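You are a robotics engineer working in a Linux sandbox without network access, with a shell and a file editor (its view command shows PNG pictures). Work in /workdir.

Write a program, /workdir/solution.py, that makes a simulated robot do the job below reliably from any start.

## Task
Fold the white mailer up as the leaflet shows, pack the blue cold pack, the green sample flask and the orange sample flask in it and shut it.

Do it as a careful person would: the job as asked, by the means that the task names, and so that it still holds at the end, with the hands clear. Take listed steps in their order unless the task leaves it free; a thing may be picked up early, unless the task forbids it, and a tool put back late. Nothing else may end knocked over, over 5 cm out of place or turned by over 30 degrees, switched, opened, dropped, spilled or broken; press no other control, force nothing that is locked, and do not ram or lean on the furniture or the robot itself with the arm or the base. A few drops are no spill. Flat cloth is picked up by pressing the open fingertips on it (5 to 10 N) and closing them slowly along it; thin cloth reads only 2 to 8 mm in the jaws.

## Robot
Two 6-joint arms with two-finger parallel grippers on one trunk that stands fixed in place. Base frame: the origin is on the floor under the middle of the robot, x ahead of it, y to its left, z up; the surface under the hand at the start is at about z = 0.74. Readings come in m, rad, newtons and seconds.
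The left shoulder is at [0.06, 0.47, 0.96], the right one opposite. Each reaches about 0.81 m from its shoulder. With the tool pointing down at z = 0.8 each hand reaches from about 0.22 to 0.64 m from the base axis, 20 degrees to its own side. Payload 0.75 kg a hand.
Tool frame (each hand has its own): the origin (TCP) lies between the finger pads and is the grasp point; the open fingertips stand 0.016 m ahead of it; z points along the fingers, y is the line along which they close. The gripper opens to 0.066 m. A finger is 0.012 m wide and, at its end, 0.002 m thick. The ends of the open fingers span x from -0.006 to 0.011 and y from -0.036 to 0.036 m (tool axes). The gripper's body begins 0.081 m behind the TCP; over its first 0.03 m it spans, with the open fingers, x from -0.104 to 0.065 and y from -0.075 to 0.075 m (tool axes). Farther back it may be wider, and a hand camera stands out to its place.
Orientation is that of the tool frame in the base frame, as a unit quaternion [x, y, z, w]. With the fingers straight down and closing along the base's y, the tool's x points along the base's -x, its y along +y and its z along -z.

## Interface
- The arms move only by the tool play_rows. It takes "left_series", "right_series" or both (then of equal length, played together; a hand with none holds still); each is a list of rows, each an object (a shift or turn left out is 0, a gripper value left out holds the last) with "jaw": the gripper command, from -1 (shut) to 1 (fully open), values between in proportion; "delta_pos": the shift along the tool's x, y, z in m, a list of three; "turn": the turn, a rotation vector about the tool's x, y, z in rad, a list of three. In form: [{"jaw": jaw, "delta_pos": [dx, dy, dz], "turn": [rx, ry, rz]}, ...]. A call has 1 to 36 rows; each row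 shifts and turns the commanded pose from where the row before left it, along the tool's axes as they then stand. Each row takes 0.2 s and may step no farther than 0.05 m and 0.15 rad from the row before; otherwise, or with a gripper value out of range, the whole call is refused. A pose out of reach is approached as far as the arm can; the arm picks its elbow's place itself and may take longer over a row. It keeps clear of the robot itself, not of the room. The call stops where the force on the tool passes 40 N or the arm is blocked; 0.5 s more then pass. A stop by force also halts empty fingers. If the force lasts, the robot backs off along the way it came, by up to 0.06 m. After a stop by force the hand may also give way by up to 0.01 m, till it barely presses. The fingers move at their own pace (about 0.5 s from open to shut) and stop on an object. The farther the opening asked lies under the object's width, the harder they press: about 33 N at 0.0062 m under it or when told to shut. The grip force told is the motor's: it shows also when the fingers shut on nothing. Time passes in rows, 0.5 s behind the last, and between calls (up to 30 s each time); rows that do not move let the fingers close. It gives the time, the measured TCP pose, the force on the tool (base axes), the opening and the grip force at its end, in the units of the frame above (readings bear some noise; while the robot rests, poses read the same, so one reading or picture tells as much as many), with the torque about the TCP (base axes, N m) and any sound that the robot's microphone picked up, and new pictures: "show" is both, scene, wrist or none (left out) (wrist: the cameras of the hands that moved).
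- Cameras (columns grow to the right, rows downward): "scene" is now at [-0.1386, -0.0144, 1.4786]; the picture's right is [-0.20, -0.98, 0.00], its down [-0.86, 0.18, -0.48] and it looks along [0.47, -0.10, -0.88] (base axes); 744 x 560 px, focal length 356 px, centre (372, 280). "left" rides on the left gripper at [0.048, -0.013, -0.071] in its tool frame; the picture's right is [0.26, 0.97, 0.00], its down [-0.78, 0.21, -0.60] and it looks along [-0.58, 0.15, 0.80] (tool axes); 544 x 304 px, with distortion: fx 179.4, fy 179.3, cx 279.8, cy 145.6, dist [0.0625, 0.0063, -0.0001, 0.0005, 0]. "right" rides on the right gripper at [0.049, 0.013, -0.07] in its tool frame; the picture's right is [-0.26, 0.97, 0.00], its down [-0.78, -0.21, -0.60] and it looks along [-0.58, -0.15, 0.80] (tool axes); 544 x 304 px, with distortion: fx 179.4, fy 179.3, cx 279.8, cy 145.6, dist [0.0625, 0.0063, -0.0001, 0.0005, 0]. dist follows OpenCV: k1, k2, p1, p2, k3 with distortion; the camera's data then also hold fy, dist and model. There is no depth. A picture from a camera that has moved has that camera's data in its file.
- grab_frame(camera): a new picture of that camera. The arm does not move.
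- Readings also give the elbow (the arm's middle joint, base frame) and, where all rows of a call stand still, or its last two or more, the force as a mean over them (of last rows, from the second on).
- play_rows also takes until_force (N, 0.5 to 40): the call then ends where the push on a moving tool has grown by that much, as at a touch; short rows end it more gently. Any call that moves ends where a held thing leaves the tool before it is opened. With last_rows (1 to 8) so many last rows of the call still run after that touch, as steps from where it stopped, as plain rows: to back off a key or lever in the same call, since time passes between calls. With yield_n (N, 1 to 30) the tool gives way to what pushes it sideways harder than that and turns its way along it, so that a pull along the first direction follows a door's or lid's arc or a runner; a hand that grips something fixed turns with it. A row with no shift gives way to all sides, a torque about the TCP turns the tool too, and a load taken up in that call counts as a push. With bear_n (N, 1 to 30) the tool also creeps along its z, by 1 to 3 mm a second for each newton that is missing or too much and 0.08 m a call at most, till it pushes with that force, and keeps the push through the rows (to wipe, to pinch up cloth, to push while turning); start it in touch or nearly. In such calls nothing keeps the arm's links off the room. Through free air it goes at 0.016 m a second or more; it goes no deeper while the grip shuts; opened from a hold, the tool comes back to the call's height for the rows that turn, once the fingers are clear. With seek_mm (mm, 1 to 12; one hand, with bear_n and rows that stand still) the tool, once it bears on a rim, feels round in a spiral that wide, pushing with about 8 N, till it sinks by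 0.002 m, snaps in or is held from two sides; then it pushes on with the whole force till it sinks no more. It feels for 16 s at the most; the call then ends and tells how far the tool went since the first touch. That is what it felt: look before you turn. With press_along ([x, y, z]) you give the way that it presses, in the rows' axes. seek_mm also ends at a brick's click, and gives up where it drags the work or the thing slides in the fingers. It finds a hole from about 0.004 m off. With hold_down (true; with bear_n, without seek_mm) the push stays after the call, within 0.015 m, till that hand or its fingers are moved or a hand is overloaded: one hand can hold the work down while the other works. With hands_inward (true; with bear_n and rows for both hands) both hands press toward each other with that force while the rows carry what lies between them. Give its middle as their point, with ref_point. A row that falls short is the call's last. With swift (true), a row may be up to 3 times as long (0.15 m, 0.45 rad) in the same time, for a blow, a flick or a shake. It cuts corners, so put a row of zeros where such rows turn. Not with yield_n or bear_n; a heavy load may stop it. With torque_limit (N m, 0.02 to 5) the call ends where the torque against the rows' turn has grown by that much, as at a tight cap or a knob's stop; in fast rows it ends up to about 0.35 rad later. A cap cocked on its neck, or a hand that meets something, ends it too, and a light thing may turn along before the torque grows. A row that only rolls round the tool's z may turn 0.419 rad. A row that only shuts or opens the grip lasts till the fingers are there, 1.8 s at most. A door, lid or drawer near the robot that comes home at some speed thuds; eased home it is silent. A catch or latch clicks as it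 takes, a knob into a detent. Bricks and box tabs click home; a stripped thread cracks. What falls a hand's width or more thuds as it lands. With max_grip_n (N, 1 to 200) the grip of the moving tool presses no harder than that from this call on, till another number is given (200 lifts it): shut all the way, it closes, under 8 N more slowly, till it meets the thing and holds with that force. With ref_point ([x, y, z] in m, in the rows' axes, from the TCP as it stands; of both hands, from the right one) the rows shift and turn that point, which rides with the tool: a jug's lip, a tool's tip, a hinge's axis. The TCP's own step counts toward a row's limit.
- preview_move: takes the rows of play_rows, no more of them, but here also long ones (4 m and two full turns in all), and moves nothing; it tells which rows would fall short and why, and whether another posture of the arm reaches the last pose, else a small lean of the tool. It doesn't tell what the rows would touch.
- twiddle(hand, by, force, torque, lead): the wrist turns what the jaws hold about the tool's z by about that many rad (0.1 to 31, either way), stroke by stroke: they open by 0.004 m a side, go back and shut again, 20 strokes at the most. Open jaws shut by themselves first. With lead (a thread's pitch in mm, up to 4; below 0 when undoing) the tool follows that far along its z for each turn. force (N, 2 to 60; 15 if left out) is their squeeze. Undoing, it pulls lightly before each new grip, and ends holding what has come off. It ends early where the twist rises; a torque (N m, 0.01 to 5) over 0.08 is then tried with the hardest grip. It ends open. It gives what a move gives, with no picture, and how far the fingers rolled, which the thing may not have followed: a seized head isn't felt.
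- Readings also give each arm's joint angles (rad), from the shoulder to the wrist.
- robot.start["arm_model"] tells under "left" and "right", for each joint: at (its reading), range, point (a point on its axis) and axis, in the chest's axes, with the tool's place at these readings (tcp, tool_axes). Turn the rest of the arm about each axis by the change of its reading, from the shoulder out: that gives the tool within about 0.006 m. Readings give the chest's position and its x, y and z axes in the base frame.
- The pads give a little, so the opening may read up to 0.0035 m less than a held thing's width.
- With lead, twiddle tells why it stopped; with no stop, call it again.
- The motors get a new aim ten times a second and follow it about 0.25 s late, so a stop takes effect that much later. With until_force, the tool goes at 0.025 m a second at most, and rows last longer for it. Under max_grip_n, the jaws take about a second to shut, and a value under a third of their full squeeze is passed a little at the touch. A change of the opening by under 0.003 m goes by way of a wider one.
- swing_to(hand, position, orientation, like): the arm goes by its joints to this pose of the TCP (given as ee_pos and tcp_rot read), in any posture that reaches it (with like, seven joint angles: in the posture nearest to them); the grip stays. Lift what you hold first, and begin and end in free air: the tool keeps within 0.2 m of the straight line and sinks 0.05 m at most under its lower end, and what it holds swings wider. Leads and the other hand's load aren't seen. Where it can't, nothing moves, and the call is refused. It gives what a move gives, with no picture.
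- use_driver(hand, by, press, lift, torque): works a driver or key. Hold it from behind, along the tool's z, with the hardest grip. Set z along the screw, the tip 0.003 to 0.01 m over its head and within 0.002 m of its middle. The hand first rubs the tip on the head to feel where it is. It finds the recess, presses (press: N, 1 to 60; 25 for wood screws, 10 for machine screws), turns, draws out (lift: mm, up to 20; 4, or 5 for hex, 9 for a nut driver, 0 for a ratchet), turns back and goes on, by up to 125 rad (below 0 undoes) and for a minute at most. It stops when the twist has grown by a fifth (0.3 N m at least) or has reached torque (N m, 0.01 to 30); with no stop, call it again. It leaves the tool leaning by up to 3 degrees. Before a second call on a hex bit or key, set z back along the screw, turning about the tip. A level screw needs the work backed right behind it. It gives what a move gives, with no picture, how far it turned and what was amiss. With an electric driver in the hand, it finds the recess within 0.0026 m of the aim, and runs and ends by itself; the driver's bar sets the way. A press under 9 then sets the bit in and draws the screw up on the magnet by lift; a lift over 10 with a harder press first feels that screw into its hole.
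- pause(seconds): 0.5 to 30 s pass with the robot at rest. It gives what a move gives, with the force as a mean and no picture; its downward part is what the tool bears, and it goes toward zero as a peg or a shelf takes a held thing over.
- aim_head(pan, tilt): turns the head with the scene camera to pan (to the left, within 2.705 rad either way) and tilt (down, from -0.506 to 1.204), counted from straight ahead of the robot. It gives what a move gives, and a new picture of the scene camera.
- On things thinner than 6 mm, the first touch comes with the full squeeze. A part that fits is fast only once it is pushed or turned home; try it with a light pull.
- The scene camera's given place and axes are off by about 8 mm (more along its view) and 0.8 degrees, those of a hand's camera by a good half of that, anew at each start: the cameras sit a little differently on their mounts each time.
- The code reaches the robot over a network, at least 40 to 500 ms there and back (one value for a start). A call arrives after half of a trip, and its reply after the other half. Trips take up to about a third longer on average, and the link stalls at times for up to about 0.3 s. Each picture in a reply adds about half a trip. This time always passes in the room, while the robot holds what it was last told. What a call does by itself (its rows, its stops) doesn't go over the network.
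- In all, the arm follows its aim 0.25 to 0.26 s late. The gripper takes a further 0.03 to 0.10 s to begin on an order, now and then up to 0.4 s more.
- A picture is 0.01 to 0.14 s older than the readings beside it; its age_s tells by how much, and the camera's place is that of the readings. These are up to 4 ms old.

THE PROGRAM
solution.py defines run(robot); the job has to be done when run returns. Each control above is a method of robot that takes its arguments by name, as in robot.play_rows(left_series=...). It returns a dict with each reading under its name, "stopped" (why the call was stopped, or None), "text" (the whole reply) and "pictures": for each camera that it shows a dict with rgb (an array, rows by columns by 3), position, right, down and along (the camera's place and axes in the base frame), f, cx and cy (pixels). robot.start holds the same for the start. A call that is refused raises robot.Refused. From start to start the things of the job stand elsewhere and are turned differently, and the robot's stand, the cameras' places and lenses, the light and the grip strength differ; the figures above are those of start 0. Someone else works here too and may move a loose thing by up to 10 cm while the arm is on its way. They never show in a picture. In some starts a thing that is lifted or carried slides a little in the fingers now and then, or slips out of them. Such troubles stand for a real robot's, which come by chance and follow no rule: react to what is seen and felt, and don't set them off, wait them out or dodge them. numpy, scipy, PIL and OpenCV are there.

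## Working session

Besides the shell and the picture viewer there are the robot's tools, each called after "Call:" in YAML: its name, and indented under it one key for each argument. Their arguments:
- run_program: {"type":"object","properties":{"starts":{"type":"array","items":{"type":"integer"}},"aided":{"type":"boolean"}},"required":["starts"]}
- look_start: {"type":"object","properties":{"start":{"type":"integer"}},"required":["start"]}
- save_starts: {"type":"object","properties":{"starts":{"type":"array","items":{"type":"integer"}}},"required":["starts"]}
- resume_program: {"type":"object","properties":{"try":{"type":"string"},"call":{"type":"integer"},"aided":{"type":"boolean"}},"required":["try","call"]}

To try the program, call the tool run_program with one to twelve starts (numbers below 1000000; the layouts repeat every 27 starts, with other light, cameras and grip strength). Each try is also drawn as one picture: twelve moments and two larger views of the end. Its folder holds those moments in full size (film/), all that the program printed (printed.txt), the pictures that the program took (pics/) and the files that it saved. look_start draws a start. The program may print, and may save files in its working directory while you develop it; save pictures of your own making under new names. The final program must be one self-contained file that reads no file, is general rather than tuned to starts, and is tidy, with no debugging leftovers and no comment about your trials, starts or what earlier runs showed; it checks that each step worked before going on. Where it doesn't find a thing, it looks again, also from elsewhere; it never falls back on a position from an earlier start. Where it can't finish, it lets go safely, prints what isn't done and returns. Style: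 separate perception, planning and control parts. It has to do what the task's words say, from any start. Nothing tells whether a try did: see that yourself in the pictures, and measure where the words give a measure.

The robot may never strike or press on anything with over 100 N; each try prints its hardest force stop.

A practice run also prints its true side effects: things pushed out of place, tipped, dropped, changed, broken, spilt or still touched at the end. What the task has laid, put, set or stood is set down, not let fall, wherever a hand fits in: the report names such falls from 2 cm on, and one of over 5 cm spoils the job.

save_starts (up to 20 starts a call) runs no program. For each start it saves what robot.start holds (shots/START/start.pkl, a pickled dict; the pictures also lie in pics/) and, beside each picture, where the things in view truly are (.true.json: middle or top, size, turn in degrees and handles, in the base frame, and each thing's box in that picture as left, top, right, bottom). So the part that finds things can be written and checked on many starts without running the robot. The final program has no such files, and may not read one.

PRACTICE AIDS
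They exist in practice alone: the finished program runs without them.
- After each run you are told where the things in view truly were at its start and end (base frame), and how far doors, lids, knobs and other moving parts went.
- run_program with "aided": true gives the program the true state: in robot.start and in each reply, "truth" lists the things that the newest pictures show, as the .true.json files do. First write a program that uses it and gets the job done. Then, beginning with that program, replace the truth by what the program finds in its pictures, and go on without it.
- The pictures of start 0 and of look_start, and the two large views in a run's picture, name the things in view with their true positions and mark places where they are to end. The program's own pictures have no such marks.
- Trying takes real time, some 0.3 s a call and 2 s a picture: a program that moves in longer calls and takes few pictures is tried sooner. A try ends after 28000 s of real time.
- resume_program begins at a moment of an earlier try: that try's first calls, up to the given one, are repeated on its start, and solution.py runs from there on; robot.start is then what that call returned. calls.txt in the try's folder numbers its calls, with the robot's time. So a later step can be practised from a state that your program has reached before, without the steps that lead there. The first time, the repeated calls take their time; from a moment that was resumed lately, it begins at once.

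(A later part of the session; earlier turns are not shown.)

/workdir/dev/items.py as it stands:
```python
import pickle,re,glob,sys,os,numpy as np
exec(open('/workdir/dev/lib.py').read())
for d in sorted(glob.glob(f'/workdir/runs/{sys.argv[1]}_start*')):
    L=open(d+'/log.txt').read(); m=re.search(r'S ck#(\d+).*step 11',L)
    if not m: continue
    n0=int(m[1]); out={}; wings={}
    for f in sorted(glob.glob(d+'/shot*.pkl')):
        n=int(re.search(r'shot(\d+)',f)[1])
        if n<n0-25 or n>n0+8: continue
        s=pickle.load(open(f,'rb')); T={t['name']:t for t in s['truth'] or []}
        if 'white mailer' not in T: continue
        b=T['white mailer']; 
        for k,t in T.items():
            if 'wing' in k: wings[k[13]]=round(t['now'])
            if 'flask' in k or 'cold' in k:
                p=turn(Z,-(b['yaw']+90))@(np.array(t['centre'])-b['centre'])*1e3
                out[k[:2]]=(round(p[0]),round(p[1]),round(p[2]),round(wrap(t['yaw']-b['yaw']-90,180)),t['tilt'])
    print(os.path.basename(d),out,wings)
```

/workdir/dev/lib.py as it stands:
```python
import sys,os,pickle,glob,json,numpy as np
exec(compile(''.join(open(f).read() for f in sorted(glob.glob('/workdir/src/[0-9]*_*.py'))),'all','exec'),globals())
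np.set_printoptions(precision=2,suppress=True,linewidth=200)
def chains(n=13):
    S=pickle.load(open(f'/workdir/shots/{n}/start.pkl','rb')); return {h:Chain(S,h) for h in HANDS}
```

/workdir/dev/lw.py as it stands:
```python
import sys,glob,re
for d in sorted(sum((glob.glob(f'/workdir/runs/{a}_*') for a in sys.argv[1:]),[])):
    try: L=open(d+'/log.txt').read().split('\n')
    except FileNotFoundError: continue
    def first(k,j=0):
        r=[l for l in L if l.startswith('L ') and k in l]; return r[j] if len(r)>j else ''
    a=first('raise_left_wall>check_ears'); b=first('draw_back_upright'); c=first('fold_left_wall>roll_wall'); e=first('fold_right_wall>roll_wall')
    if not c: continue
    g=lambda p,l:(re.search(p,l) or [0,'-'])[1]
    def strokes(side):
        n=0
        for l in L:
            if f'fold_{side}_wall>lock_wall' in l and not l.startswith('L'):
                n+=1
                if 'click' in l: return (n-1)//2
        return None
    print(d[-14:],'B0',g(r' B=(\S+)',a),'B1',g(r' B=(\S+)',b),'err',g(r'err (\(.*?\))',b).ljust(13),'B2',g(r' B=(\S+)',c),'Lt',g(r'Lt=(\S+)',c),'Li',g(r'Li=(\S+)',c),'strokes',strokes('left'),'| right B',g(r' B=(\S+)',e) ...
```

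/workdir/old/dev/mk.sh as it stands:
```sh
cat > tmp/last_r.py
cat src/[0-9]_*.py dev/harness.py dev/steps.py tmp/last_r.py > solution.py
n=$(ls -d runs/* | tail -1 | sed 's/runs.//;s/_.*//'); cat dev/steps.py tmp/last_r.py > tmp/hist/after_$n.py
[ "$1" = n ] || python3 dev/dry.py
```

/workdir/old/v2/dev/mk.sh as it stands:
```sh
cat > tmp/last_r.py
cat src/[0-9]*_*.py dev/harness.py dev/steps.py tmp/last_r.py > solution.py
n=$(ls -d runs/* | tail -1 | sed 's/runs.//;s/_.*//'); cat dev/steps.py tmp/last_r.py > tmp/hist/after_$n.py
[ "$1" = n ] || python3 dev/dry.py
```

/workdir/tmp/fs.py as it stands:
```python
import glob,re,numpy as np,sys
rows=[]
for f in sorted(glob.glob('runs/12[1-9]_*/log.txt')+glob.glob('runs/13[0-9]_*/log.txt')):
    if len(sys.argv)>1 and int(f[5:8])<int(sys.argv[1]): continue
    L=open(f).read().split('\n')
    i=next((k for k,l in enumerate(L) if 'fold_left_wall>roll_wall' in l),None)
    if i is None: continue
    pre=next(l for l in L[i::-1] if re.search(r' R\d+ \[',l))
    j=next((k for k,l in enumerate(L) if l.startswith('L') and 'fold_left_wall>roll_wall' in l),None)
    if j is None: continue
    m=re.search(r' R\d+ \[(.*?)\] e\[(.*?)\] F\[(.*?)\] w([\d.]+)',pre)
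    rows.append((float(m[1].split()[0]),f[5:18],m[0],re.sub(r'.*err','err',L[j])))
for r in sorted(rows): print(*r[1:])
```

```bash
cd /workdir && for d in runs/126_*; do grep -H '^T' $d/log.txt | cut -c6-170; done; python3 tmp/fs.py 126 | sed 's/RBe=-[0-9]*//;s/mis 0.0[0-9]*//'; for d in runs/126_*; do echo ${d#runs/} $(grep '^L.*trim_front' $d/log.txt | grep -o ' F=[0-9/na]*' | tr '\n' ' '); done; python3 dev/lw.py 126 | cut -c5-; python3 dev/items.py 126 | cut -c5-110
```

```text
126_start2050/log.txt:T #320 TROUBLE pack>set_in>check_grip: the right hand has no proper hold of the blue cold pack
126_start2050/log.txt:T #427 TROUBLE shut>tuck_flap: the lid catches on the box
126_start2062/log.txt:T #326 TROUBLE pack>set_in>travel: a move was stopped in row 13 (right hand): the held thing left the tool; the commanded pose is now the measu
126_start2059  R3 [-64 -61 41] e[2 -5 -2] F[6 3 0] w1.9 err (0 0 -0.4) B=90/91  | Lt=98 Li=56
126_start2066  R3 [-64 -66 38] e[-2 -10 -5] F[5 3 0] w2.1 err (2 1 -0.6) B=84/84  | Lt=92 Li=63
126_start2067  R3 [-64 -63 38] e[2 -9 -5] F[7 2 0] w2.1 err (1 1 -0.4) B=88/90  |  Lt=98 Li=56
126_start2058  R3 [-63 -63 39] e[6 -8 -4] F[7 2 3] w1.6 err (1 1 -0.5) B=86/86  | Lt=98 Li=57
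126_start2060  R3 [-63 -63 39] e[1 -6 -4] F[5 3 0] w2.0 err (2 -1 -0.4) B=85/86  |  Lt=98 Li=57
126_start2064  R3 [-63 -62 38] e[2 -5 -5] F[6 3 4] w1.7 err (3 -1 -1.1) B=90/91  | Lt=98 Li=55
126_start2050  R3 [-62 -61 35] e[-1 -7 -8] F[6 3 0] w2.1 err (3 1 -0.6) B=89/90  |  Lt=98 Li=59
126_start2061  R3 [-62 -63 38] e[2 -8 -5] F[7 2 0] w2.0 err (1 -0 -0.4) B=87/88  | Lt=98 Li=56
126_start2063  R3 [-62 -63 38] e[1 -10 -5] F[7 2 0] w2.0 err (3 0 -0.5) B=88/89  | Lt=98 Li=54
126_start2057  R3 [-61 -61 39] e[0 -9 -4] F[5 2 1] w2.0 err (1 -1 0.1) B=86/87  |  Lt=98 Li=54
126_start2062  R3 [-61 -60 38] e[0 -11 -5] F[5 2 0] w1.9 err (1 1 -0.4) B=89/90  |  Lt=98 Li=56
126_start2065  R3 [-60 -64 35] e[-1 -10 -9] F[6 3 -3] w1.8 err (1 -1 -0.3) B=89/89  | Lt=98 Li=55
126_start2050 F=86/88
126_start2057 F=86/88
126_start2058 F=85/87
126_start2059 F=85/87
126_start2060 F=86/88
126_start2061 F=87/88
126_start2062 F=89/89 F=87/87
126_start2063 F=87/88
126_start2064 F=86/88
126_start2065 F=87/88
126_start2066 F=87/88
126_start2067 F=86/87
_start2050 B0 79/80 B1 89/90 err (2 1 -0.1)    B2 89/90 Lt 98 Li 59 strokes 3 | right B 89/88 Rt - Ri 61 strokes 3
_start2057 B0 77/78 B1 86/87 err (1 -1 0.3)    B2 86/87 Lt 98 Li 54 strokes 3 | right B 85/86 Rt 96 Ri 64 strokes 3
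_start2058 B0 76/76 B1 86/86 err (1 1 -0.1)    B2 86/86 Lt 98 Li 57 strokes 2 | right B 85/nan Rt 94 Ri 64 strokes 3
_start2059 B0 79/80 B1 91/92 err (1 0 -0.1)    B2 90/91 Lt 98 Li 56 strokes 2 | right B 88/89 Rt 96 Ri 62 strokes 3
_start2060 B0 78/80 B1 86/87 err (2 -1 -0.7)   B2 85/86 Lt 98 Li 57 strokes 3 | right B 85/86 Rt - Ri 64 strokes 3
_start2061 B0 76/76 B1 87/88 err (1 -0 -0.3)   B2 87/88 Lt 98 Li 56 strokes 3 | right B 85/nan Rt 96 Ri 63 strokes 3
_start2062 B0 77/79 B1 90/90 err (2 1 -0.5)    B2 89/90 Lt 98 Li 56 strokes 3 | right B 87/88 Rt - Ri 63 strokes 3
_start2063 B0 78/78 B1 89/90 err (2 -0 0.1)    B2 88/89 Lt 98 Li 54 strokes 3 | right B 86/nan Rt 96 Ri 63 strokes 3
_start2064 B0 77/78 B1 90/92 err (2 -2 -0.8)   B2 90/91 Lt 98 Li 55 strokes 3 | right B 87/88 Rt 96 Ri 64 strokes 3
_start2065 B0 77/78 B1 89/90 err (1 -2 -0.3)   B2 89/89 Lt 98 Li 55 strokes 2 | right B 86/87 Rt 95 Ri 64 strokes 3
_start2066 B0 78/78 B1 85/85 err (2 1 -0.4)    B2 84/84 Lt 92 Li 63 strokes 3 | right B 84/85 Rt 92 Ri 67 strokes 3
_start2067 B0 78/78 B1 89/91 err (1 0 0.1)     B2 88/90 Lt 98 Li 56 strokes 2 | right B 86/87 Rt - Ri 68 strokes 3
start2050 {'bl': (-3, -24, 10, 0, 0), 'gr': (6, 31, 11, 1, 0), 'or': (6, -22, 28, 1, 0)} {'r': 95, 'l': 95
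start2057 {'bl': (8, -34, 10, 0, 0), 'gr': (8, 28, 11, 1, 0), 'or': (7, -26, 28, 1, 0)} {'r': 95, 'l': 98}
start2058 {'bl': (1, -32, 10, 0, 0), 'gr': (7, 32, 11, 0, 0), 'or': (2, -22, 28, 1, 0)} {'r': 93, 'l': 94}
start2059 {'bl': (-1, -35, 10, -2, 0), 'gr': (0, 30, 11, -1, 0), 'or': (6, -22, 28, 1, 0)} {'r': 95, 'l': 
start2060 {'bl': (7, -32, 10, 0, 0), 'gr': (4, 31, 11, 1, 0), 'or': (3, -20, 28, 1, 0)} {'r': 95, 'l': 95}
start2061 {'bl': (-2, -35, 10, -1, 0), 'gr': (1, 29, 11, 1, 0), 'or': (3, -22, 28, 0, 0)} {'r': 94, 'l': 9
start2062 {'bl': (0, -34, 10, -2, 0), 'gr': (1, 32, 11, -1, 0), 'or': (4, -21, 28, 1, 0)} {'r': 94, 'l': 9
start2063 {'bl': (2, -32, 10, -2, 0), 'gr': (5, 31, 11, 0, 0), 'or': (7, -20, 28, -1, 0)} {'r': 94, 'l': 9
start2064 {'bl': (0, -37, 10, 1, 0), 'gr': (0, 30, 11, 0, 0), 'or': (5, -26, 28, 1, 0)} {'r': 95, 'l': 94}
start2065 {'bl': (-4, -36, 10, -1, 0), 'gr': (-4, 33, 11, 0, 0), 'or': (1, -23, 28, 0, 0)} {'r': 94, 'l': 
start2066 {'bl': (-2, -35, 10, 0, 0), 'gr': (0, 28, 11, 2, 0), 'or': (4, -23, 28, 1, 0)} {'r': 93, 'l': 94
start2067 {'bl': (4, -35, 10, 0, 0), 'gr': (3, 29, 11, 1, 0), 'or': (4, -24, 28, 1, 0)} {'r': 95, 'l': 94}
```

```bash
cd /workdir && grep -B9 -A7 '^T #320' runs/126_start2050/log.txt | cut -c1-170; grep -B7 -A14 '^T #427' runs/126_start2050/log.txt | cut -c1-150; for d in runs/12[356]_*; do echo $(grep '^L.*crease_flap' $d/log.txt | head -1| grep -o 'err.*flap=[0-9/]*') $(grep 'shut>tuck_flap R' $d/log.txt | sed -n 2,4p | sed 's/.*\] e/e/;s/ w.*//' | tr '\n' ' ') ${d#runs/1}; done
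```

```text
 #313 pack>pick_up R2 [45 261 11] e[1 2 6] F[2 1 3] w65.9 
 #314 pick_up>pinch R2 [44 260 8] e[0 1 3] F[0 0 2] w54.6 
L #315 t568 pack>set_in (338 -274 0.4) err (2 0 0.5) mis 0.002 |
  route set_in>travel right legs 2 lack 0 ends [36, 23] 0.1s
 #316 set_in>travel R13 [-14 165 44] e[-2 0 2] F[4 9 -5] w54.6 
L #317 t572 pack>set_in (338 -276 -0.2) err (2 -1 0.0) mis 0.004 |
 #318 pack>set_in R14 [-1 -22 105] e[1 2 1] F[7 6 -4] w54.6 
 #319 pack>set_in R1 [-2 -25 105] e[0 -1 1] F[1 -1 -1] w54.6 
 #320 pack>set_in R20 [-2 -25 105] e[-3 -1 99] F[3 1 0] w23.2  !! stopped in row 1 (right hand): the held thing left the tool; the commanded pose is now the measured one
T #320 TROUBLE pack>set_in>check_grip: the right hand has no proper hold of the blue cold pack
 #321 stand_clear>let_go L4 [-20 477 277] e[0 1 -2] F[1 0 -4] w65.5 
 #322 rest>travel L3 [-19 477 221] e[0 1 1] F[1 0 3] w65.5 
 #323 stand_clear>let_go R5 [-4 -25 164] e[-1 0 -1] F[1 0 -5] w24.8 
  route rest>travel right legs 2 lack 0 ends [33, 40] 0.1s
 #324 rest>travel R26 [21 -173 207] e[-2 1 -3] F[-6 0 -1] w66.1 
L #325 t591  (339 -276 -0.0) err (3 0 0.6) lid=-6/-8 mis 0.001 |
L #326 t591 pack>bring_box (339 -276 -0.1) err (3 0 0.6) mis 0.001 |
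 #422 tuck_flap>crease_flap R3 [-7 -26 236] e[0 -1 -1] F[3 9 -2] w30.2 
L #423 t780 shut>tuck_flap>crease_flap (361 -81 1.0) err (1 2 0.6) lid=3/-7 flap=58/59 mis 0.009 0.009 |
  route tuck_flap>travel right legs 3 lack 0 ends [36, 24] 0.1s
 #424 tuck_flap>travel R14 [58 -29 247] e[2 1 -3] F[-9 -9 -3] w66.0 
 #425 shut>tuck_flap R3 [56 -30 215] e[0 0 -5] F[11 13 1] w66.0 
 #426 shut>tuck_flap R4 [27 -32 199] e[4 -2 2] F[10 9 4] w66.0 
 #427 shut>tuck_flap R4 [2 -32 185] e[9 -2 24] F[1 -2 20] w65.1 
T #427 TROUBLE shut>tuck_flap: the lid catches on the box
 #428 stand_clear>let_go L5 [-2 121 128] e[1 -1 1] F[7 -8 -4] w66.0 
 #429 stand_clear>let_go R4 [7 -32 241] e[-1 1 -4] F[2 1 -5] w66.0 
 #430 rest>travel L17 [-36 282 221] e[0 0 1] F[7 -6 0] w66.0 
  route rest>travel right legs 2 lack 0 ends [28, 40] 0.1s
 #431 rest>travel R15 [-9 -368 210] e[-2 1 0] F[8 1 1] w66.0 
L #432 t802  (363 -82 0.6) err (3 1 0.8) lid=6/2 flap=63/65 mis 0.005 |
 #433 tuck_flap>travel L18 [-4 88 112] e[1 1 0] F[-3 4 3] w66.0 
L #434 t807 shut>tuck_flap (363 -82 0.4) err (3 1 0.5) lid=6/2 flap=63/65 mis 0.005 |
 #435 shut>tuck_flap L3 [-5 87 88] e[0 0 0] F[1 -1 4] w66.0 
 #436 shut>tuck_flap L3 [-6 89 79] e[-1 2 0] F[-4 2 12] w66.0 
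 #437 shut>tuck_flap L1 [-6 89 79] e[-1 2 0] F[-1 -1 17] w66.0 
 #438 tuck_flap>travel R12 [46 -31 241] e[0 -1 -3] F[-9 -10 -4] w66.0 
 #439 shut>tuck_flap R3 [47 -29 215] e[1 1 1] F[2 2 3] w66.0 
 #440 shut>tuck_flap R3 [26 -30 193] e[3 0 -4] F[11 10 1] w65.9 
err (-1 -1 -0.0) lid=-6/-4 flap=58/ e[4 0 -2] F[11 10 2] e[4 0 2] F[9 8 4] e[2 1 3] F[6 7 3] 23_start2022
err (0 0 0.1) lid=-0/-6 flap=58/58 e[4 -1 2] F[10 9 3] e[7 -1 22] F[2 -1 18] e[1 -1 -1] F[2 4 4] 23_start2023
err (-0 -6 -1.4) lid=-9/-5 flap=58/ e[3 -2 -1] F[11 10 0] e[4 -1 3] F[9 8 3] e[2 0 1] F[6 7 2] 23_start2024
err (2 -1 -1.2) lid=-5/-6 flap=58/58 e[5 -1 -2] F[13 10 2] e[5 -1 4] F[10 8 4] e[2 0 3] F[6 7 2] 23_start2025
err (1 -3 -1.2) lid=-7/-5 flap=58/ e[2 -1 -2] F[11 10 2] e[3 -1 3] F[9 8 3] e[0 0 3] F[6 8 2] 23_start2026
err (1 -1 -0.8) lid=-3/-4 flap=58/57 e[3 -1 -3] F[11 9 1] e[2 -1 2] F[8 7 3] e[0 0 2] F[6 7 1] 23_start2027
err (1 -1 -0.1) lid=-4/-5 flap=58/ e[3 -1 0] F[12 11 2] e[4 -1 4] F[10 10 2] e[2 1 4] F[7 8 3] 23_start2028
err (2 -2 -0.6) lid=-5/-5 flap=58/58 e[4 -2 -1] F[12 11 2] e[6 -2 5] F[10 8 3] e[3 0 5] F[7 7 3] 23_start2029
err (2 -2 -1.2) lid=-5/-4 flap=58/57 e[3 -1 0] F[12 10 2] e[4 -1 5] F[9 7 4] e[1 1 3] F[6 8 1] 23_start2030
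err (2 -1 -1.0) lid=-6/-5 flap=58/ e[4 -1 -1] F[12 10 1] e[5 -1 4] F[10 7 4] e[2 1 5] F[6 8 3] 23_start2031
err (1 -1 -1.0) lid=-1/-5 flap=58/59 e[3 -1 -2] F[13 10 2] e[5 0 3] F[9 7 3] e[2 1 3] F[6 7 3] 23_start2032
err (3 -3 -1.1) lid=-7/-6 flap=58/ e[3 0 -2] F[12 11 1] e[5 0 3] F[9 8 3] e[1 1 3] F[6 9 3] 23_start2041
err (2 -0 -0.0) lid=-8/-4 flap=58/56 e[3 -1 -1] F[11 11 2] e[4 -1 3] F[10 8 2] e[1 1 4] F[6 7 3] 25_start2033
err (1 -2 -0.9) lid=-3/-4 flap=58/58 e[3 0 -2] F[12 11 1] e[4 -1 4] F[9 9 3] e[1 1 4] F[6 6 2] 25_start2046
err (0 -1 -0.7) lid=-3/-4 flap=58/59 e[4 -1 -1] F[12 10 1] e[5 -1 4] F[9 8 3] e[3 0 4] F[6 7 3] 25_start2047
err (-1 -0 -0.4) lid=-4/-6 flap=58/58 e[2 -1 -2] F[11 10 2] e[5 -1 5] F[8 6 3] e[3 1 4] F[6 6 2] 25_start2048
err (2 -0 -0.9) lid=-5/-4 flap=58/57 e[4 -1 -3] F[13 11 2] e[5 0 2] F[9 9 2] e[2 1 2] F[6 7 2] 25_start2049
25_start2050
err (4 -0 0.1) lid=1/-5 flap=58/59 e[3 -2 -1] F[11 10 3] e[6 -3 5] F[8 6 3] e[2 -1 4] F[7 7 3] 25_start2051
err (4 -2 -1.1) lid=-3/-6 flap=58/60 e[3 -1 0] F[12 11 2] e[5 -1 5] F[8 6 1] e[1 0 5] F[6 7 3] 25_start2052
err (5 -2 -1.7) lid=-7/-5 flap=58/ e[3 -2 -1] F[11 10 2] e[5 -1 4] F[9 8 4] e[1 0 3] F[6 8 2] 25_start2053
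err (2 -1 -0.6) lid=-2/-4 flap=58/58 e[4 -2 -1] F[12 9 2] e[4 -2 4] F[9 8 2] e[1 -1 4] F[6 8 3] 25_start2054
err (0 -1 -0.6) lid=-4/-3 flap=58/57 e[2 0 -1] F[13 10 1] e[4 -1 4] F[11 9 4] e[1 1 4] F[6 7 3] 25_start2055
err (1 0 -0.1) lid=-7/-6 flap=58/ e[4 -2 -1] F[12 10 2] e[5 -1 5] F[10 8 4] e[2 0 4] F[7 7 3] 25_start2056
err (1 2 0.6) lid=3/-7 flap=58/59 e[4 -2 2] F[10 9 4] e[9 -2 24] F[1 -2 20] e[1 1 1] F[2 2 3] 26_start2050
err (2 -1 0.1) lid=-5/-5 flap=58/58 e[0 -2 -2] F[12 10 1] e[2 -1 3] F[10 7 3] e[0 2 2] F[7 6 1] 26_start2057
err (2 -0 -0.8) lid=-3/-1 flap=58/57 e[4 -1 0] F[12 10 2] e[4 -1 5] F[9 9 3] e[1 2 4] F[7 7 3] 26_start2058
err (1 1 0.5) lid=3/-5 flap=58/59 e[2 -1 -2] F[12 10 2] e[6 -1 5] F[10 8 3] e[3 0 5] F[7 7 3] 26_start2059
err (3 -2 -0.7) lid=-5/-6 flap=58/ e[2 0 -2] F[10 10 2] e[4 0 6] F[8 8 4] e[1 1 4] F[6 7 2] 26_start2060
err (1 -1 -0.3) lid=-3/-4 flap=58/57 e[2 -1 -1] F[11 9 1] e[4 -1 3] F[9 8 2] e[0 0 3] F[7 7 2] 26_start2061
err (2 -1 -0.7) lid=-3/-6 flap=58/58 e[5 -1 -3] F[10 9 2] e[6 -1 3] F[10 8 3] e[4 0 4] F[7 7 1] 26_start2062
err (3 -0 -0.3) lid=-4/-6 flap=58/58 e[4 -2 -1] F[10 8 1] e[6 -2 4] F[9 8 2] e[3 -1 4] F[7 7 3] 26_start2063
err (3 -3 -1.9) lid=-8/-10 flap=58/ e[3 -1 -2] F[10 10 1] e[4 0 4] F[8 8 2] e[1 1 3] F[5 8 2] 26_start2064
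err (1 -2 -0.6) lid=-4/-5 flap=58/58 e[2 -1 -2] F[10 10 1] e[4 -1 4] F[8 7 3] e[2 0 3] F[6 6 2] 26_start2065
err (3 -1 -0.8) lid=-7/-5 flap=58/ e[3 -2 -2] F[11 10 2] e[3 -1 5] F[8 6 4] e[1 0 4] F[5 7 3] 26_start2066
err (1 -0 -0.4) lid=-3/-6 flap=58/58 e[4 -1 -2] F[11 10 2] e[5 -1 3] F[9 9 3] e[3 0 4] F[6 7 3] 26_start2067
```

```bash
cd /workdir && cat dev/mk.sh && wc -l src/*.py && grep -n "84.5" src/*.py && ls runs | tail -5
```

```text
# usage: sh dev/mk.sh "args of dev()"   |  sh dev/mk.sh final
cd /workdir
if [ "$1" = final ]; then cat src/[0-9]*_*.py > solution.py; else
cat src/[0-9]*_*.py dev/h2.py > solution.py; printf "def run(robot): dev(robot,$1)\n" >> solution.py; fi
n=$(ls -d runs/* | tail -1 | sed 's/runs.//;s/_.*//'); cp solution.py tmp/hist/sol_after_$n.py; python3 -m py_compile solution.py
   118 src/0_head.py
   171 src/1_model.py
   205 src/2a_percept.py
   228 src/2b_track.py
    99 src/3_kin.py
   268 src/4_ctrl.py
   429 src/5_plan.py
   886 src/6_job.py
  2404 total
src/6_job.py:424:        require(self.mailer.folds["back"] > 84.5, "the back wall does not stay up")
src/6_job.py:636:            if self.mailer.folds["back"] > 84.5:
126_start2063
126_start2064
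126_start2065
126_start2066
126_start2067
```

```bash
cd /workdir && cat src/6_job.py | sed -n 1,420p
```

```text
# ----------------------------------------------------------------------------------------
# The job
# ----------------------------------------------------------------------------------------

FRONT_WALL = "the upright front wall"
FINISHED_WALL = {"outer": 90, "top": 89, "inner": 90, "front ear": 90, "back ear": 90}


def of_side(side, values):
    return {f"{side} {crease}": value for crease, value in values.items()}


class Bench:
    """What is known of the table, and the skills that all steps of the job share."""

    def __init__(self, robot):
        self.rig = Rig(robot)
        self.arms = self.rig.arms
        self.left, self.right = self.arms["left"], self.arms["right"]
        self.mailer = self.last_seen = self.tracker = self.clutter = None
        self.palettes = {}

    @property
    def place(self):
        return self.mailer.place

    def bodies(self):
        return self.left.parts() + self.right.parts()

    def expect(self, folds=(), place=None):
        self.mailer = self.mailer.with_folds(dict(folds)).at(self.place if place is None else place)

    def look(self, doubts=(), slack=6):
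        """Find the mailer's place and the folds in doubt. It may also be as it was last seen, or lie farther off."""
        doubts, view, bodies = dict(doubts), self.rig.view("scene"), self.bodies()

        def fit(guess, slack, widening=1):
            spreads = {"place": slack, **{crease: widening * doubt for crease, doubt in doubts.items()}}
            seen, misfit = self.tracker.locate(view, bodies, guess, spreads)
            return misfit, guess.with_folds({crease: seen.folds[crease] for crease in doubts}).at(seen.place)

        first, others = fit(self.mailer, slack), []
        if first[0] > 0.006:
            others.append(fit(self.last_seen.at(self.place), slack))
        if min(misfit for misfit, _ in (first, *others)) > 0.03:
            rough = fit(fit(self.mailer, 45, 1.5)[1], 15, 1.5)[1]
            others.append(fit(rough, 6))
        if min(misfit for misfit, _ in (first, *others)) > 0.045:
            sprung = self.mailer.with_folds({crease: self.mailer.folds[crease] / 2 for crease in doubts})
            roughs = self.tracker.search(view, bodies, (self.mailer, sprung))
            others += [fit(fit(rough, 15, 1.5)[1], 6) for rough in roughs]
        misfit, seen = min([first, *(other for other in others if other[0] < first[0] / 2)], key=lambda fit: fit[0])
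        require(misfit < 0.2, "the mailer does not look as it should")
        self.mailer = self.last_seen = seen

    def space(self, arm, jaw):
        return Space(arm, self.right if arm is self.left else self.left, self.mailer, jaw)

    def travel(self, arm, pose, jaw=None, within=None):
        """Bring a hand to a pose through free air."""
        for q in self.space(arm, max(arm.width, jaw or 0)).route(pose):
            arm.swing(q, jaw)
        arm.wait()
        self.rig.move(within)

    def rest(self, *arms):
        for arm in arms:
            if np.linalg.norm(gap(arm.goal, REST[arm.hand])) > 0.02:
                self.travel(arm, REST[arm.hand], OPEN)

    def views(self, arms):
        """Views of the table by camera: from the head, and then from elsewhere with the given free hands."""
        yield "scene", self.rig.view("scene")
        self.rest(*arms)
        yield "scene", self.rig.view("scene")
        for arm in arms:
            for pose in LOOKOUTS[arm.hand]:
                if self.space(arm, OPEN).room(pose) > Space.WANTED:
                    self.travel(arm, pose, OPEN)
                    yield arm.hand, self.rig.view(arm.hand)
            self.rest(arm)

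    def find(self, item):
        """Where an item lies on the table."""
        for camera, view in self.views([arm for arm in self.arms.values() if not arm.holds]):
            place = spot_item(view, self.palettes[camera], item)
            if place is not None:
                return place
        raise Trouble(f"{item.name} is not to be seen")

    def confirm(self, arm, item, place, pose, tries):
        """Look at an item from a pose close to it. Gives its place or None, and whether it is as expected.

        If this camera has not found it in the tries before either, the other cameras' word is taken.
        """
        self.travel(arm, pose, OPEN)
        near = spot_item(self.rig.view(arm.hand), self.palettes[arm.hand], item)
        near = place if near is None and tries > 1 else near
        return near, near is not None and np.linalg.norm((near - place)[:2]) < 0.02

    def pinch(self, arm, what, thinnest=1.0, thickest=5.0, force=FULL_GRIP):
        arm.wait(2, SHUT)
        self.rig.act(max_grip_n=force)
        arm.holds = what
        self.check_grip(arm, thinnest, thickest)

    def check_grip(self, arm, thinnest=1.0, thickest=5.0):
        require(thinnest < arm.width < thickest, f"the {arm.hand} hand has no proper hold of {arm.holds}")

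    def let_go(self, arm, back=0.06):
        """Ease off, open the jaws a little and draw the fingers back."""
        arm.bear(NONE).wait(1, min(arm.width + 25, OPEN)).withdraw(back)
        arm.holds, arm.pushing_point = None, TIP
        self.rig.act(max_grip_n=FULL_GRIP)

    def stand_clear(self, *arms):
        """Have some hands let go, whatever state they are in, and bring them to rest; those with a hold go last."""
        for arm in self.arms.values():
            arm.drop_rows()
        groups = [arm for arm in arms if not arm.holds], [arm for arm in arms if arm.holds]
        for step, arm in [job for group in groups for job in itertools.product((self.let_go, self.rest), group)]:
            for _ in range(2):
                try:
                    step(arm)
                    break
                except Trouble:
                    arm.drop_rows()


class Job(Bench):
    """The steps of the job. Each takes the holds that it needs, so that it can be begun afresh."""

    def __init__(self, robot):
        super().__init__(robot)
        self.loose, self.handled = [], []

    def steps(self):
        return [("find the flat mailer", self.survey),
                ("make room for the folding", self.make_room),
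                ("take hold of the blank", self.take_handle),
                ("fold up the back wall", self.fold_back),
                ("fold up the front wall", self.fold_front),
                ("fold the left wall over its ears", self.fold_left_wall),
                ("fold the right wall over its ears", self.fold_right_wall),
                *((f"pack {item.name}", lambda item=item: self.pack(item)) for item in ITEMS),
                ("fold the lid's wings", self.fold_wings),
                ("tuck the flap in and shut the lid", self.shut)]

    def attempt(self, step):
        """Do a step, beginning afresh after trouble. Returns the last trouble if it never worked."""
        for tries in range(5):
            try:
                if tries and self.tracker:
                    self.look({crease: 20 for crease in self.loose}, slack=15)
                return step()
            except (Trouble, ArithmeticError, ValueError, cv2.error) as trouble:
                complaint = trouble
                propping = tries < 3 and self.right.holds == FRONT_WALL and 1 < self.right.width < 5
                self.stand_clear(*([self.left] if propping else self.arms.values()))
        return complaint

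    def run(self):
        steps = self.steps()
        for index, (_, step) in enumerate(steps):
            complaint = self.attempt(step)
            if complaint:
                print(f"Stopped, since {complaint}. Not done:", "; ".join(name for name, _ in steps[index:]))
                return
        print("The mailer is folded, packed and shut.")

    def survey(self):
        """Find the flat blank, and true up the arms and the scene camera against it."""
        rig, self.mailer, self.tracker = self.rig, None, None
        self.rest(self.left, self.right)
        sightings = (spot_blank(view) for _, view in self.views([self.right]))
        place = next((place for place, match in sightings if match > 0.45), None)
        require(place is not None, "the flat mailer is not to be seen")
        self.rest(self.right)
        view = rig.view("scene")
        survey = Survey({hand: arm.chain for hand, arm in self.arms.items()}, rig.mounts, view.pose, place)
        survey.add("scene", None, *sight_on_blank(view, place, (6, 4, 3, 2, 2))[:2])
        for arm in self.arms.values():
            sights = []
            for pose in SURVEY_POSES[arm.hand]:
                self.travel(arm, pose)
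                view = rig.view(arm.hand)
                view.pose, knowledge, count = sight_on_blank(view, survey.place, (25, 25, 16, 16, 10, 6, 4, 3, 3))
                if count > 70:
                    sights.append((count, Palette(view, Mailer(survey.place))))
                    survey.add(arm.hand, arm.q, view.pose, knowledge)
            require(len(sights) > 2, f"the {arm.hand} hand's camera does not find the flat mailer")
            self.palettes[arm.hand] = max(sights, key=lambda sight: sight[0])[1]
            self.rest(arm)
        rig.scene_pose, self.mailer = survey.scene_pose, Mailer(survey.place)
        view = rig.view("scene")
        self.palettes["scene"] = Palette(view, self.mailer)
        tracker = Tracker(view, self.bodies(), self.palettes["scene"], self.mailer)
        seen, misfit = tracker.locate(view, self.bodies(), self.mailer, {})
        require(misfit < 0.05 and close_to(seen.place, self.place, 5, 2), "the flat mailer has been moved")
        self.tracker, self.last_seen = tracker, self.mailer
        self.clutter = Clutter(view, self.palettes["scene"], self.mailer)

    def drag(self, item, to, enough, place=None):
        """Draw an item along the table under two fingertips till enough(place) holds. Returns its place."""
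        for tries in range(6):
            place = self.find(item) if place is None else place
            if enough(place):
                return place
            for arm in sorted(self.arms.values(), key=lambda arm: np.linalg.norm(place[:2] - arm.chain.shoulder[:2])):
                poses = self.space(arm, DRAG_JAW).drag(place[:2], np.array(to), self.clutter)
                if poses:
                    break
            require(poses, f"{item.name} lies out of reach")
            self.rest(self.right if arm is self.left else self.left)
            near, as_expected = self.confirm(arm, item, place, spying(poses[0], DRAG_SPYING), tries)
            if as_expected:
                self.draw_item(arm, shifted(poses[0], (near - place) * [1, 1, 0]), poses[1])
            place = None if as_expected else near
            self.rest(arm)
        raise Trouble(f"{item.name} would not be drawn aside")

    def draw_item(self, arm, first, last):
        """Set the fingertips down on an item and draw it along, unless they sink past where its top should be."""
        arm.wait(1, DRAG_JAW).line(shifted(first, 8 * MM * Z))
        self.rig.move(within=4)
        self.rig.press(arm.line(first, 0.04).bear(-4 * Z), 8)
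        if arm.pose[2, 3] > first[2, 3] - 10 * MM:
            arm.line(last, 0.08)
        arm.bear(NONE).withdraw(0.07)
        self.rig.act()

    def make_room(self):
        for item in ITEMS:
            self.drag(item, PARKING[item], lambda place: np.linalg.norm(place[:2] - PARKING[item]) < 0.015
                      or not in_the_way(item, place, self.mailer))

    def press_on(self, arm, press, force):
        touch = pressing(arm.chain.shoulder, self.place, 3, *press)
        if arm.push.any():
            arm.bear(NONE).shift(12 * MM * Z)
        arm.line(shifted(touch, 12 * MM * Z)).line(touch, 0.05)
        self.rig.press(arm.bear(-8 * Z, rows=2), force)

    def draw_along(self, to, presses):
        """Draw the mailer along the table under pressing fingertips. Those that slide on it are set down anew."""
        presses = {self.arms[hand]: press for hand, press in presses.items()}
        self.look()
        above = 60 + self.mailer.folds["floor"]
        for arm, press in presses.items():
            self.travel(arm, pressing(arm.chain.shoulder, self.place, above, *press), press[2])
        self.look()
        for stroke in range(6):
            if any(np.linalg.norm(arm.tip - spot(self.place, *press[:2], 3)) > 0.018 for arm, press in presses.items()):
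                for arm, press in presses.items():
                    self.press_on(arm, press, 11)
                self.expect({"floor": 0})
                aim = self.place
            if close_to(self.place, to, *((13, 3.5) if stroke < 5 else (30, 8))):
                return
            aim = aim + to - self.place
            for arm, press in presses.items():
                arm.line(pressing(arm.chain.shoulder, aim, 3, *press), rows=8)
            self.rig.act()
            self.expect(place=(self.place + 3 * np.array(to)) / 4)
            self.look(slack=15)
        raise Trouble("the mailer does not follow the fingers")

    def bring_blank(self):
        """Both hands draw the flat blank into place, and the right one holds it down there."""
        self.draw_along(BACK_PLACE, ON_FLAT_BLANK)
        self.press_on(self.right, ON_FLAT_BLANK["right"], 17)
        self.right.holds = "the blank's floor"
        self.left.bear(NONE).shift(0.04 * Z)
        self.rig.act()
        self.look()

    def feel_table(self, pose, force):
        """Set the left hand's outer fingertip down on the table. Returns the height that it reads there."""
        left = self.left
        left.line(shifted(pose, 6 * MM * Z))
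        self.rig.move(within=3)
        left.pushing_point = fingertip(1)
        self.rig.press(left.line(pose, 0.04).bear(-4 * Z), force, 2.5)
        return (carry(left.pose, fingertip(1))[2] - TABLE) / MM

    def bend_left_end(self):
        """Bend the blank's left end up by friction on its edge, while the right hand pushes the other way."""
        left, right, place = self.left, self.right, self.place
        inward, hold, beyond = axis(place, -Y), right.push, 0
        self.travel(left, at_left_end(place, 0, 6.5, 40), OPEN)
        floor = self.feel_table(at_left_end(place, 0, 6.5, 0), 9)
        left.line(at_left_end(place, 0, 0, floor), 0.015, push=left.push + 6 * inward)
        right.bear(hold - 5.5 * inward, rows=3)
        self.rig.act()
        for start, end, force, lift in ((0, 12, 6.5, 1.5), (12, 32, 5.5, 3), (32, 48, 3, 3), (48, 58, 1, 2)):
            along = bent_end(place, start).pose("left inner")[:3, 1]
            beyond += np.clip(carry(left.pose - left.goal, fingertip(1)) @ along / MM, -6, 4)
            for fold in between(start, end, 3):
                push = bent_end(place, fold).pose("left inner")[:3, :3] @ [0, -force, lift]
                left.line(at_left_end(place, fold, beyond, floor), push=push)
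            self.rig.act()
            if left.tip[2] > TABLE + 55 * MM:
                break
        left.line(at_left_end(place, fold, beyond + 15, floor), push=NONE, rows=2)
        right.bear(hold)
        self.rig.act()
        self.expect({"left inner": 12})
        self.look({"left inner": 10}, slack=10)
        require(self.end_rise() > 7, "the blank's end has slipped off the finger")

    def end_rise(self):
        return sum(self.mailer.folds[crease] for crease in HANDLE_FOLDS)

    def take_handle(self):
        """Get a finger under the blank's left end and pinch it."""
        left = self.left
        if left.holds == "the blank's end":
            return
        self.loose += HANDLE_FOLDS
        if self.end_rise() > 7:
            if self.place[2] > 9:
                self.draw_along(BACK_PLACE, ON_BOTH_ENDS)
                self.stand_clear(left, self.right)
                self.look()
            self.travel(left, under_left_end(self.place, 265, 50, 28), OPEN)
        else:
            self.expect(dict.fromkeys(HANDLE_FOLDS, 0))
            self.bring_blank()
            self.bend_left_end()
        place, inward = self.place, axis(self.place, -Y)
        floor = self.feel_table(under_left_end(place, 257, 0, 28), 8)
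        for pose, push in ((under_left_end(place, 246, floor, 28), left.push + 3 * inward),
                           (under_left_end(place, 243, 12, 36), 2 * inward), (handle_grip(place, 42), inward)):
            left.line(pose, 0.04, push=push)
            self.rig.act()
        left.pushing_point = TIP
        require(left.miss() < 10 * MM, "the finger did not get under the blank's end")
        self.pinch(left.wait(1, 33).bear(NONE), "the blank's end")
        self.expect({**HANDLE_FOLDS, "floor": 0})
        if self.right.holds:
            self.let_go(self.right, 0.08)
        left.line(handle_grip(place))

    def slide_by_handle(self, to):
        self.left.line(shifted(handle_grip(to), 4 * MM * Z), 0.08, push=NONE).line(handle_grip(to))
        self.rig.act()
        self.check_grip(self.left)
        self.expect(place=to)
        self.look(dict.fromkeys(HANDLE_FOLDS, 10), slack=10)
        require(close_to(self.place, to, 25, 9), "the blank has slipped in the fingers")

    def get_under_flat_lid(self):
        """Tip the flat blank by its handle, to get the right hand's fingers under the lid."""
        left, right = self.left, self.right
        self.take_handle()
        self.slide_by_handle(BACK_PLACE)
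        self.travel(right, shifted(under_lid(self.place, 15, 110), 0.04 * Z), SHUT)
        left.line(tipped(BACK_PLACE, -134, -16) @ handle_grip(BACK_PLACE), 0.08)
        self.rig.act()
        self.check_grip(left, 1, 9)
        right.line(under_lid(self.place, 15, 60)).line(under_lid(self.place, 15))
        self.rig.move()
        left.line(tipped(BACK_PLACE, -134, -5) @ handle_grip(BACK_PLACE), 0.06)
        self.rig.act()
        self.let_go(left, 0.045)
        self.expect({"left outer": 0, "left top": 3, "left inner": 22, "back": 12})

    def get_under_raised_lid(self):
        """Bring the right hand's fingers under the lid from the side. Returns the fold at which they meet it."""
        fold = np.clip(self.mailer.folds["back"] - 9, 15, 85)
        self.travel(self.right, under_lid(self.place, fold, 110), SHUT)
        self.right.line(under_lid(self.place, fold))
        self.rig.move()
        return fold

    def crease_back(self):
        """Bend the back crease with the floor pressed down. The fingers stay under the lid, lest the blank tip back."""
        left, right, flat = self.left, self.right, self.mailer.folds["back"] < 18
        if flat:
            self.get_under_flat_lid()
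        else:
            self.draw_along(BACK_PLACE, ON_BOTH_ENDS)
            self.let_go(left)
        self.loose = [*HANDLE_FOLDS, "floor", "back", "lid"]
        self.travel(left, on_floor(self.place, 55), OPEN)
        self.rig.press(left.line(on_floor(self.place, 3), 0.05).bear(-8 * Z, rows=2), 17)
        left.holds = "the blank's floor"
        if not flat:
            self.let_go(right)
        self.look({"back": 6, "left inner": 12}, slack=10)
        fold = 15 if flat else self.get_under_raised_lid()
        self.expect({"back": 40})
        self.rig.follow(right, lid_sweep(self.place, fold, 94) + lid_sweep(self.place, 94, 34, 1), 0.15)
        left.bear(NONE).shift(0.05 * Z + 0.03 * Y)
        left.holds = None
        self.rig.act()
        self.look({"back": 10, "lid": 4}, slack=10)
        require(self.mailer.folds["back"] > 28, "the back crease has not been bent")

    def fold_back(self):
        left, right = self.left, self.right
        unsteady = self.mailer.folds["back"] < 55 or self.mailer.folds["floor"] > 8
        if unsteady:
            self.crease_back()
        self.take_handle()
        if unsteady:
            right.line(under_lid(BACK_PLACE, 30), rows=3)
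        self.slide_by_handle(BACK_PLACE)
        fold = 30 if unsteady else self.get_under_raised_lid()
        left.line(handle_grip(BACK_PLACE), 0.08, push=-5 * Z)
        self.rig.act()
        self.rig.follow(right, lid_sweep(self.place, fold, 100), 0.15)
        self.expect({"back": 93, "lid": 7})
        held = self.mailer
        self.look({"back": 12, "lid": 8}, slack=10)
        if not close_to(self.place, held.place, 30, 3):
            # The blank's right end hangs on the finger, and only seems to be turned.
            self.mailer = held
```

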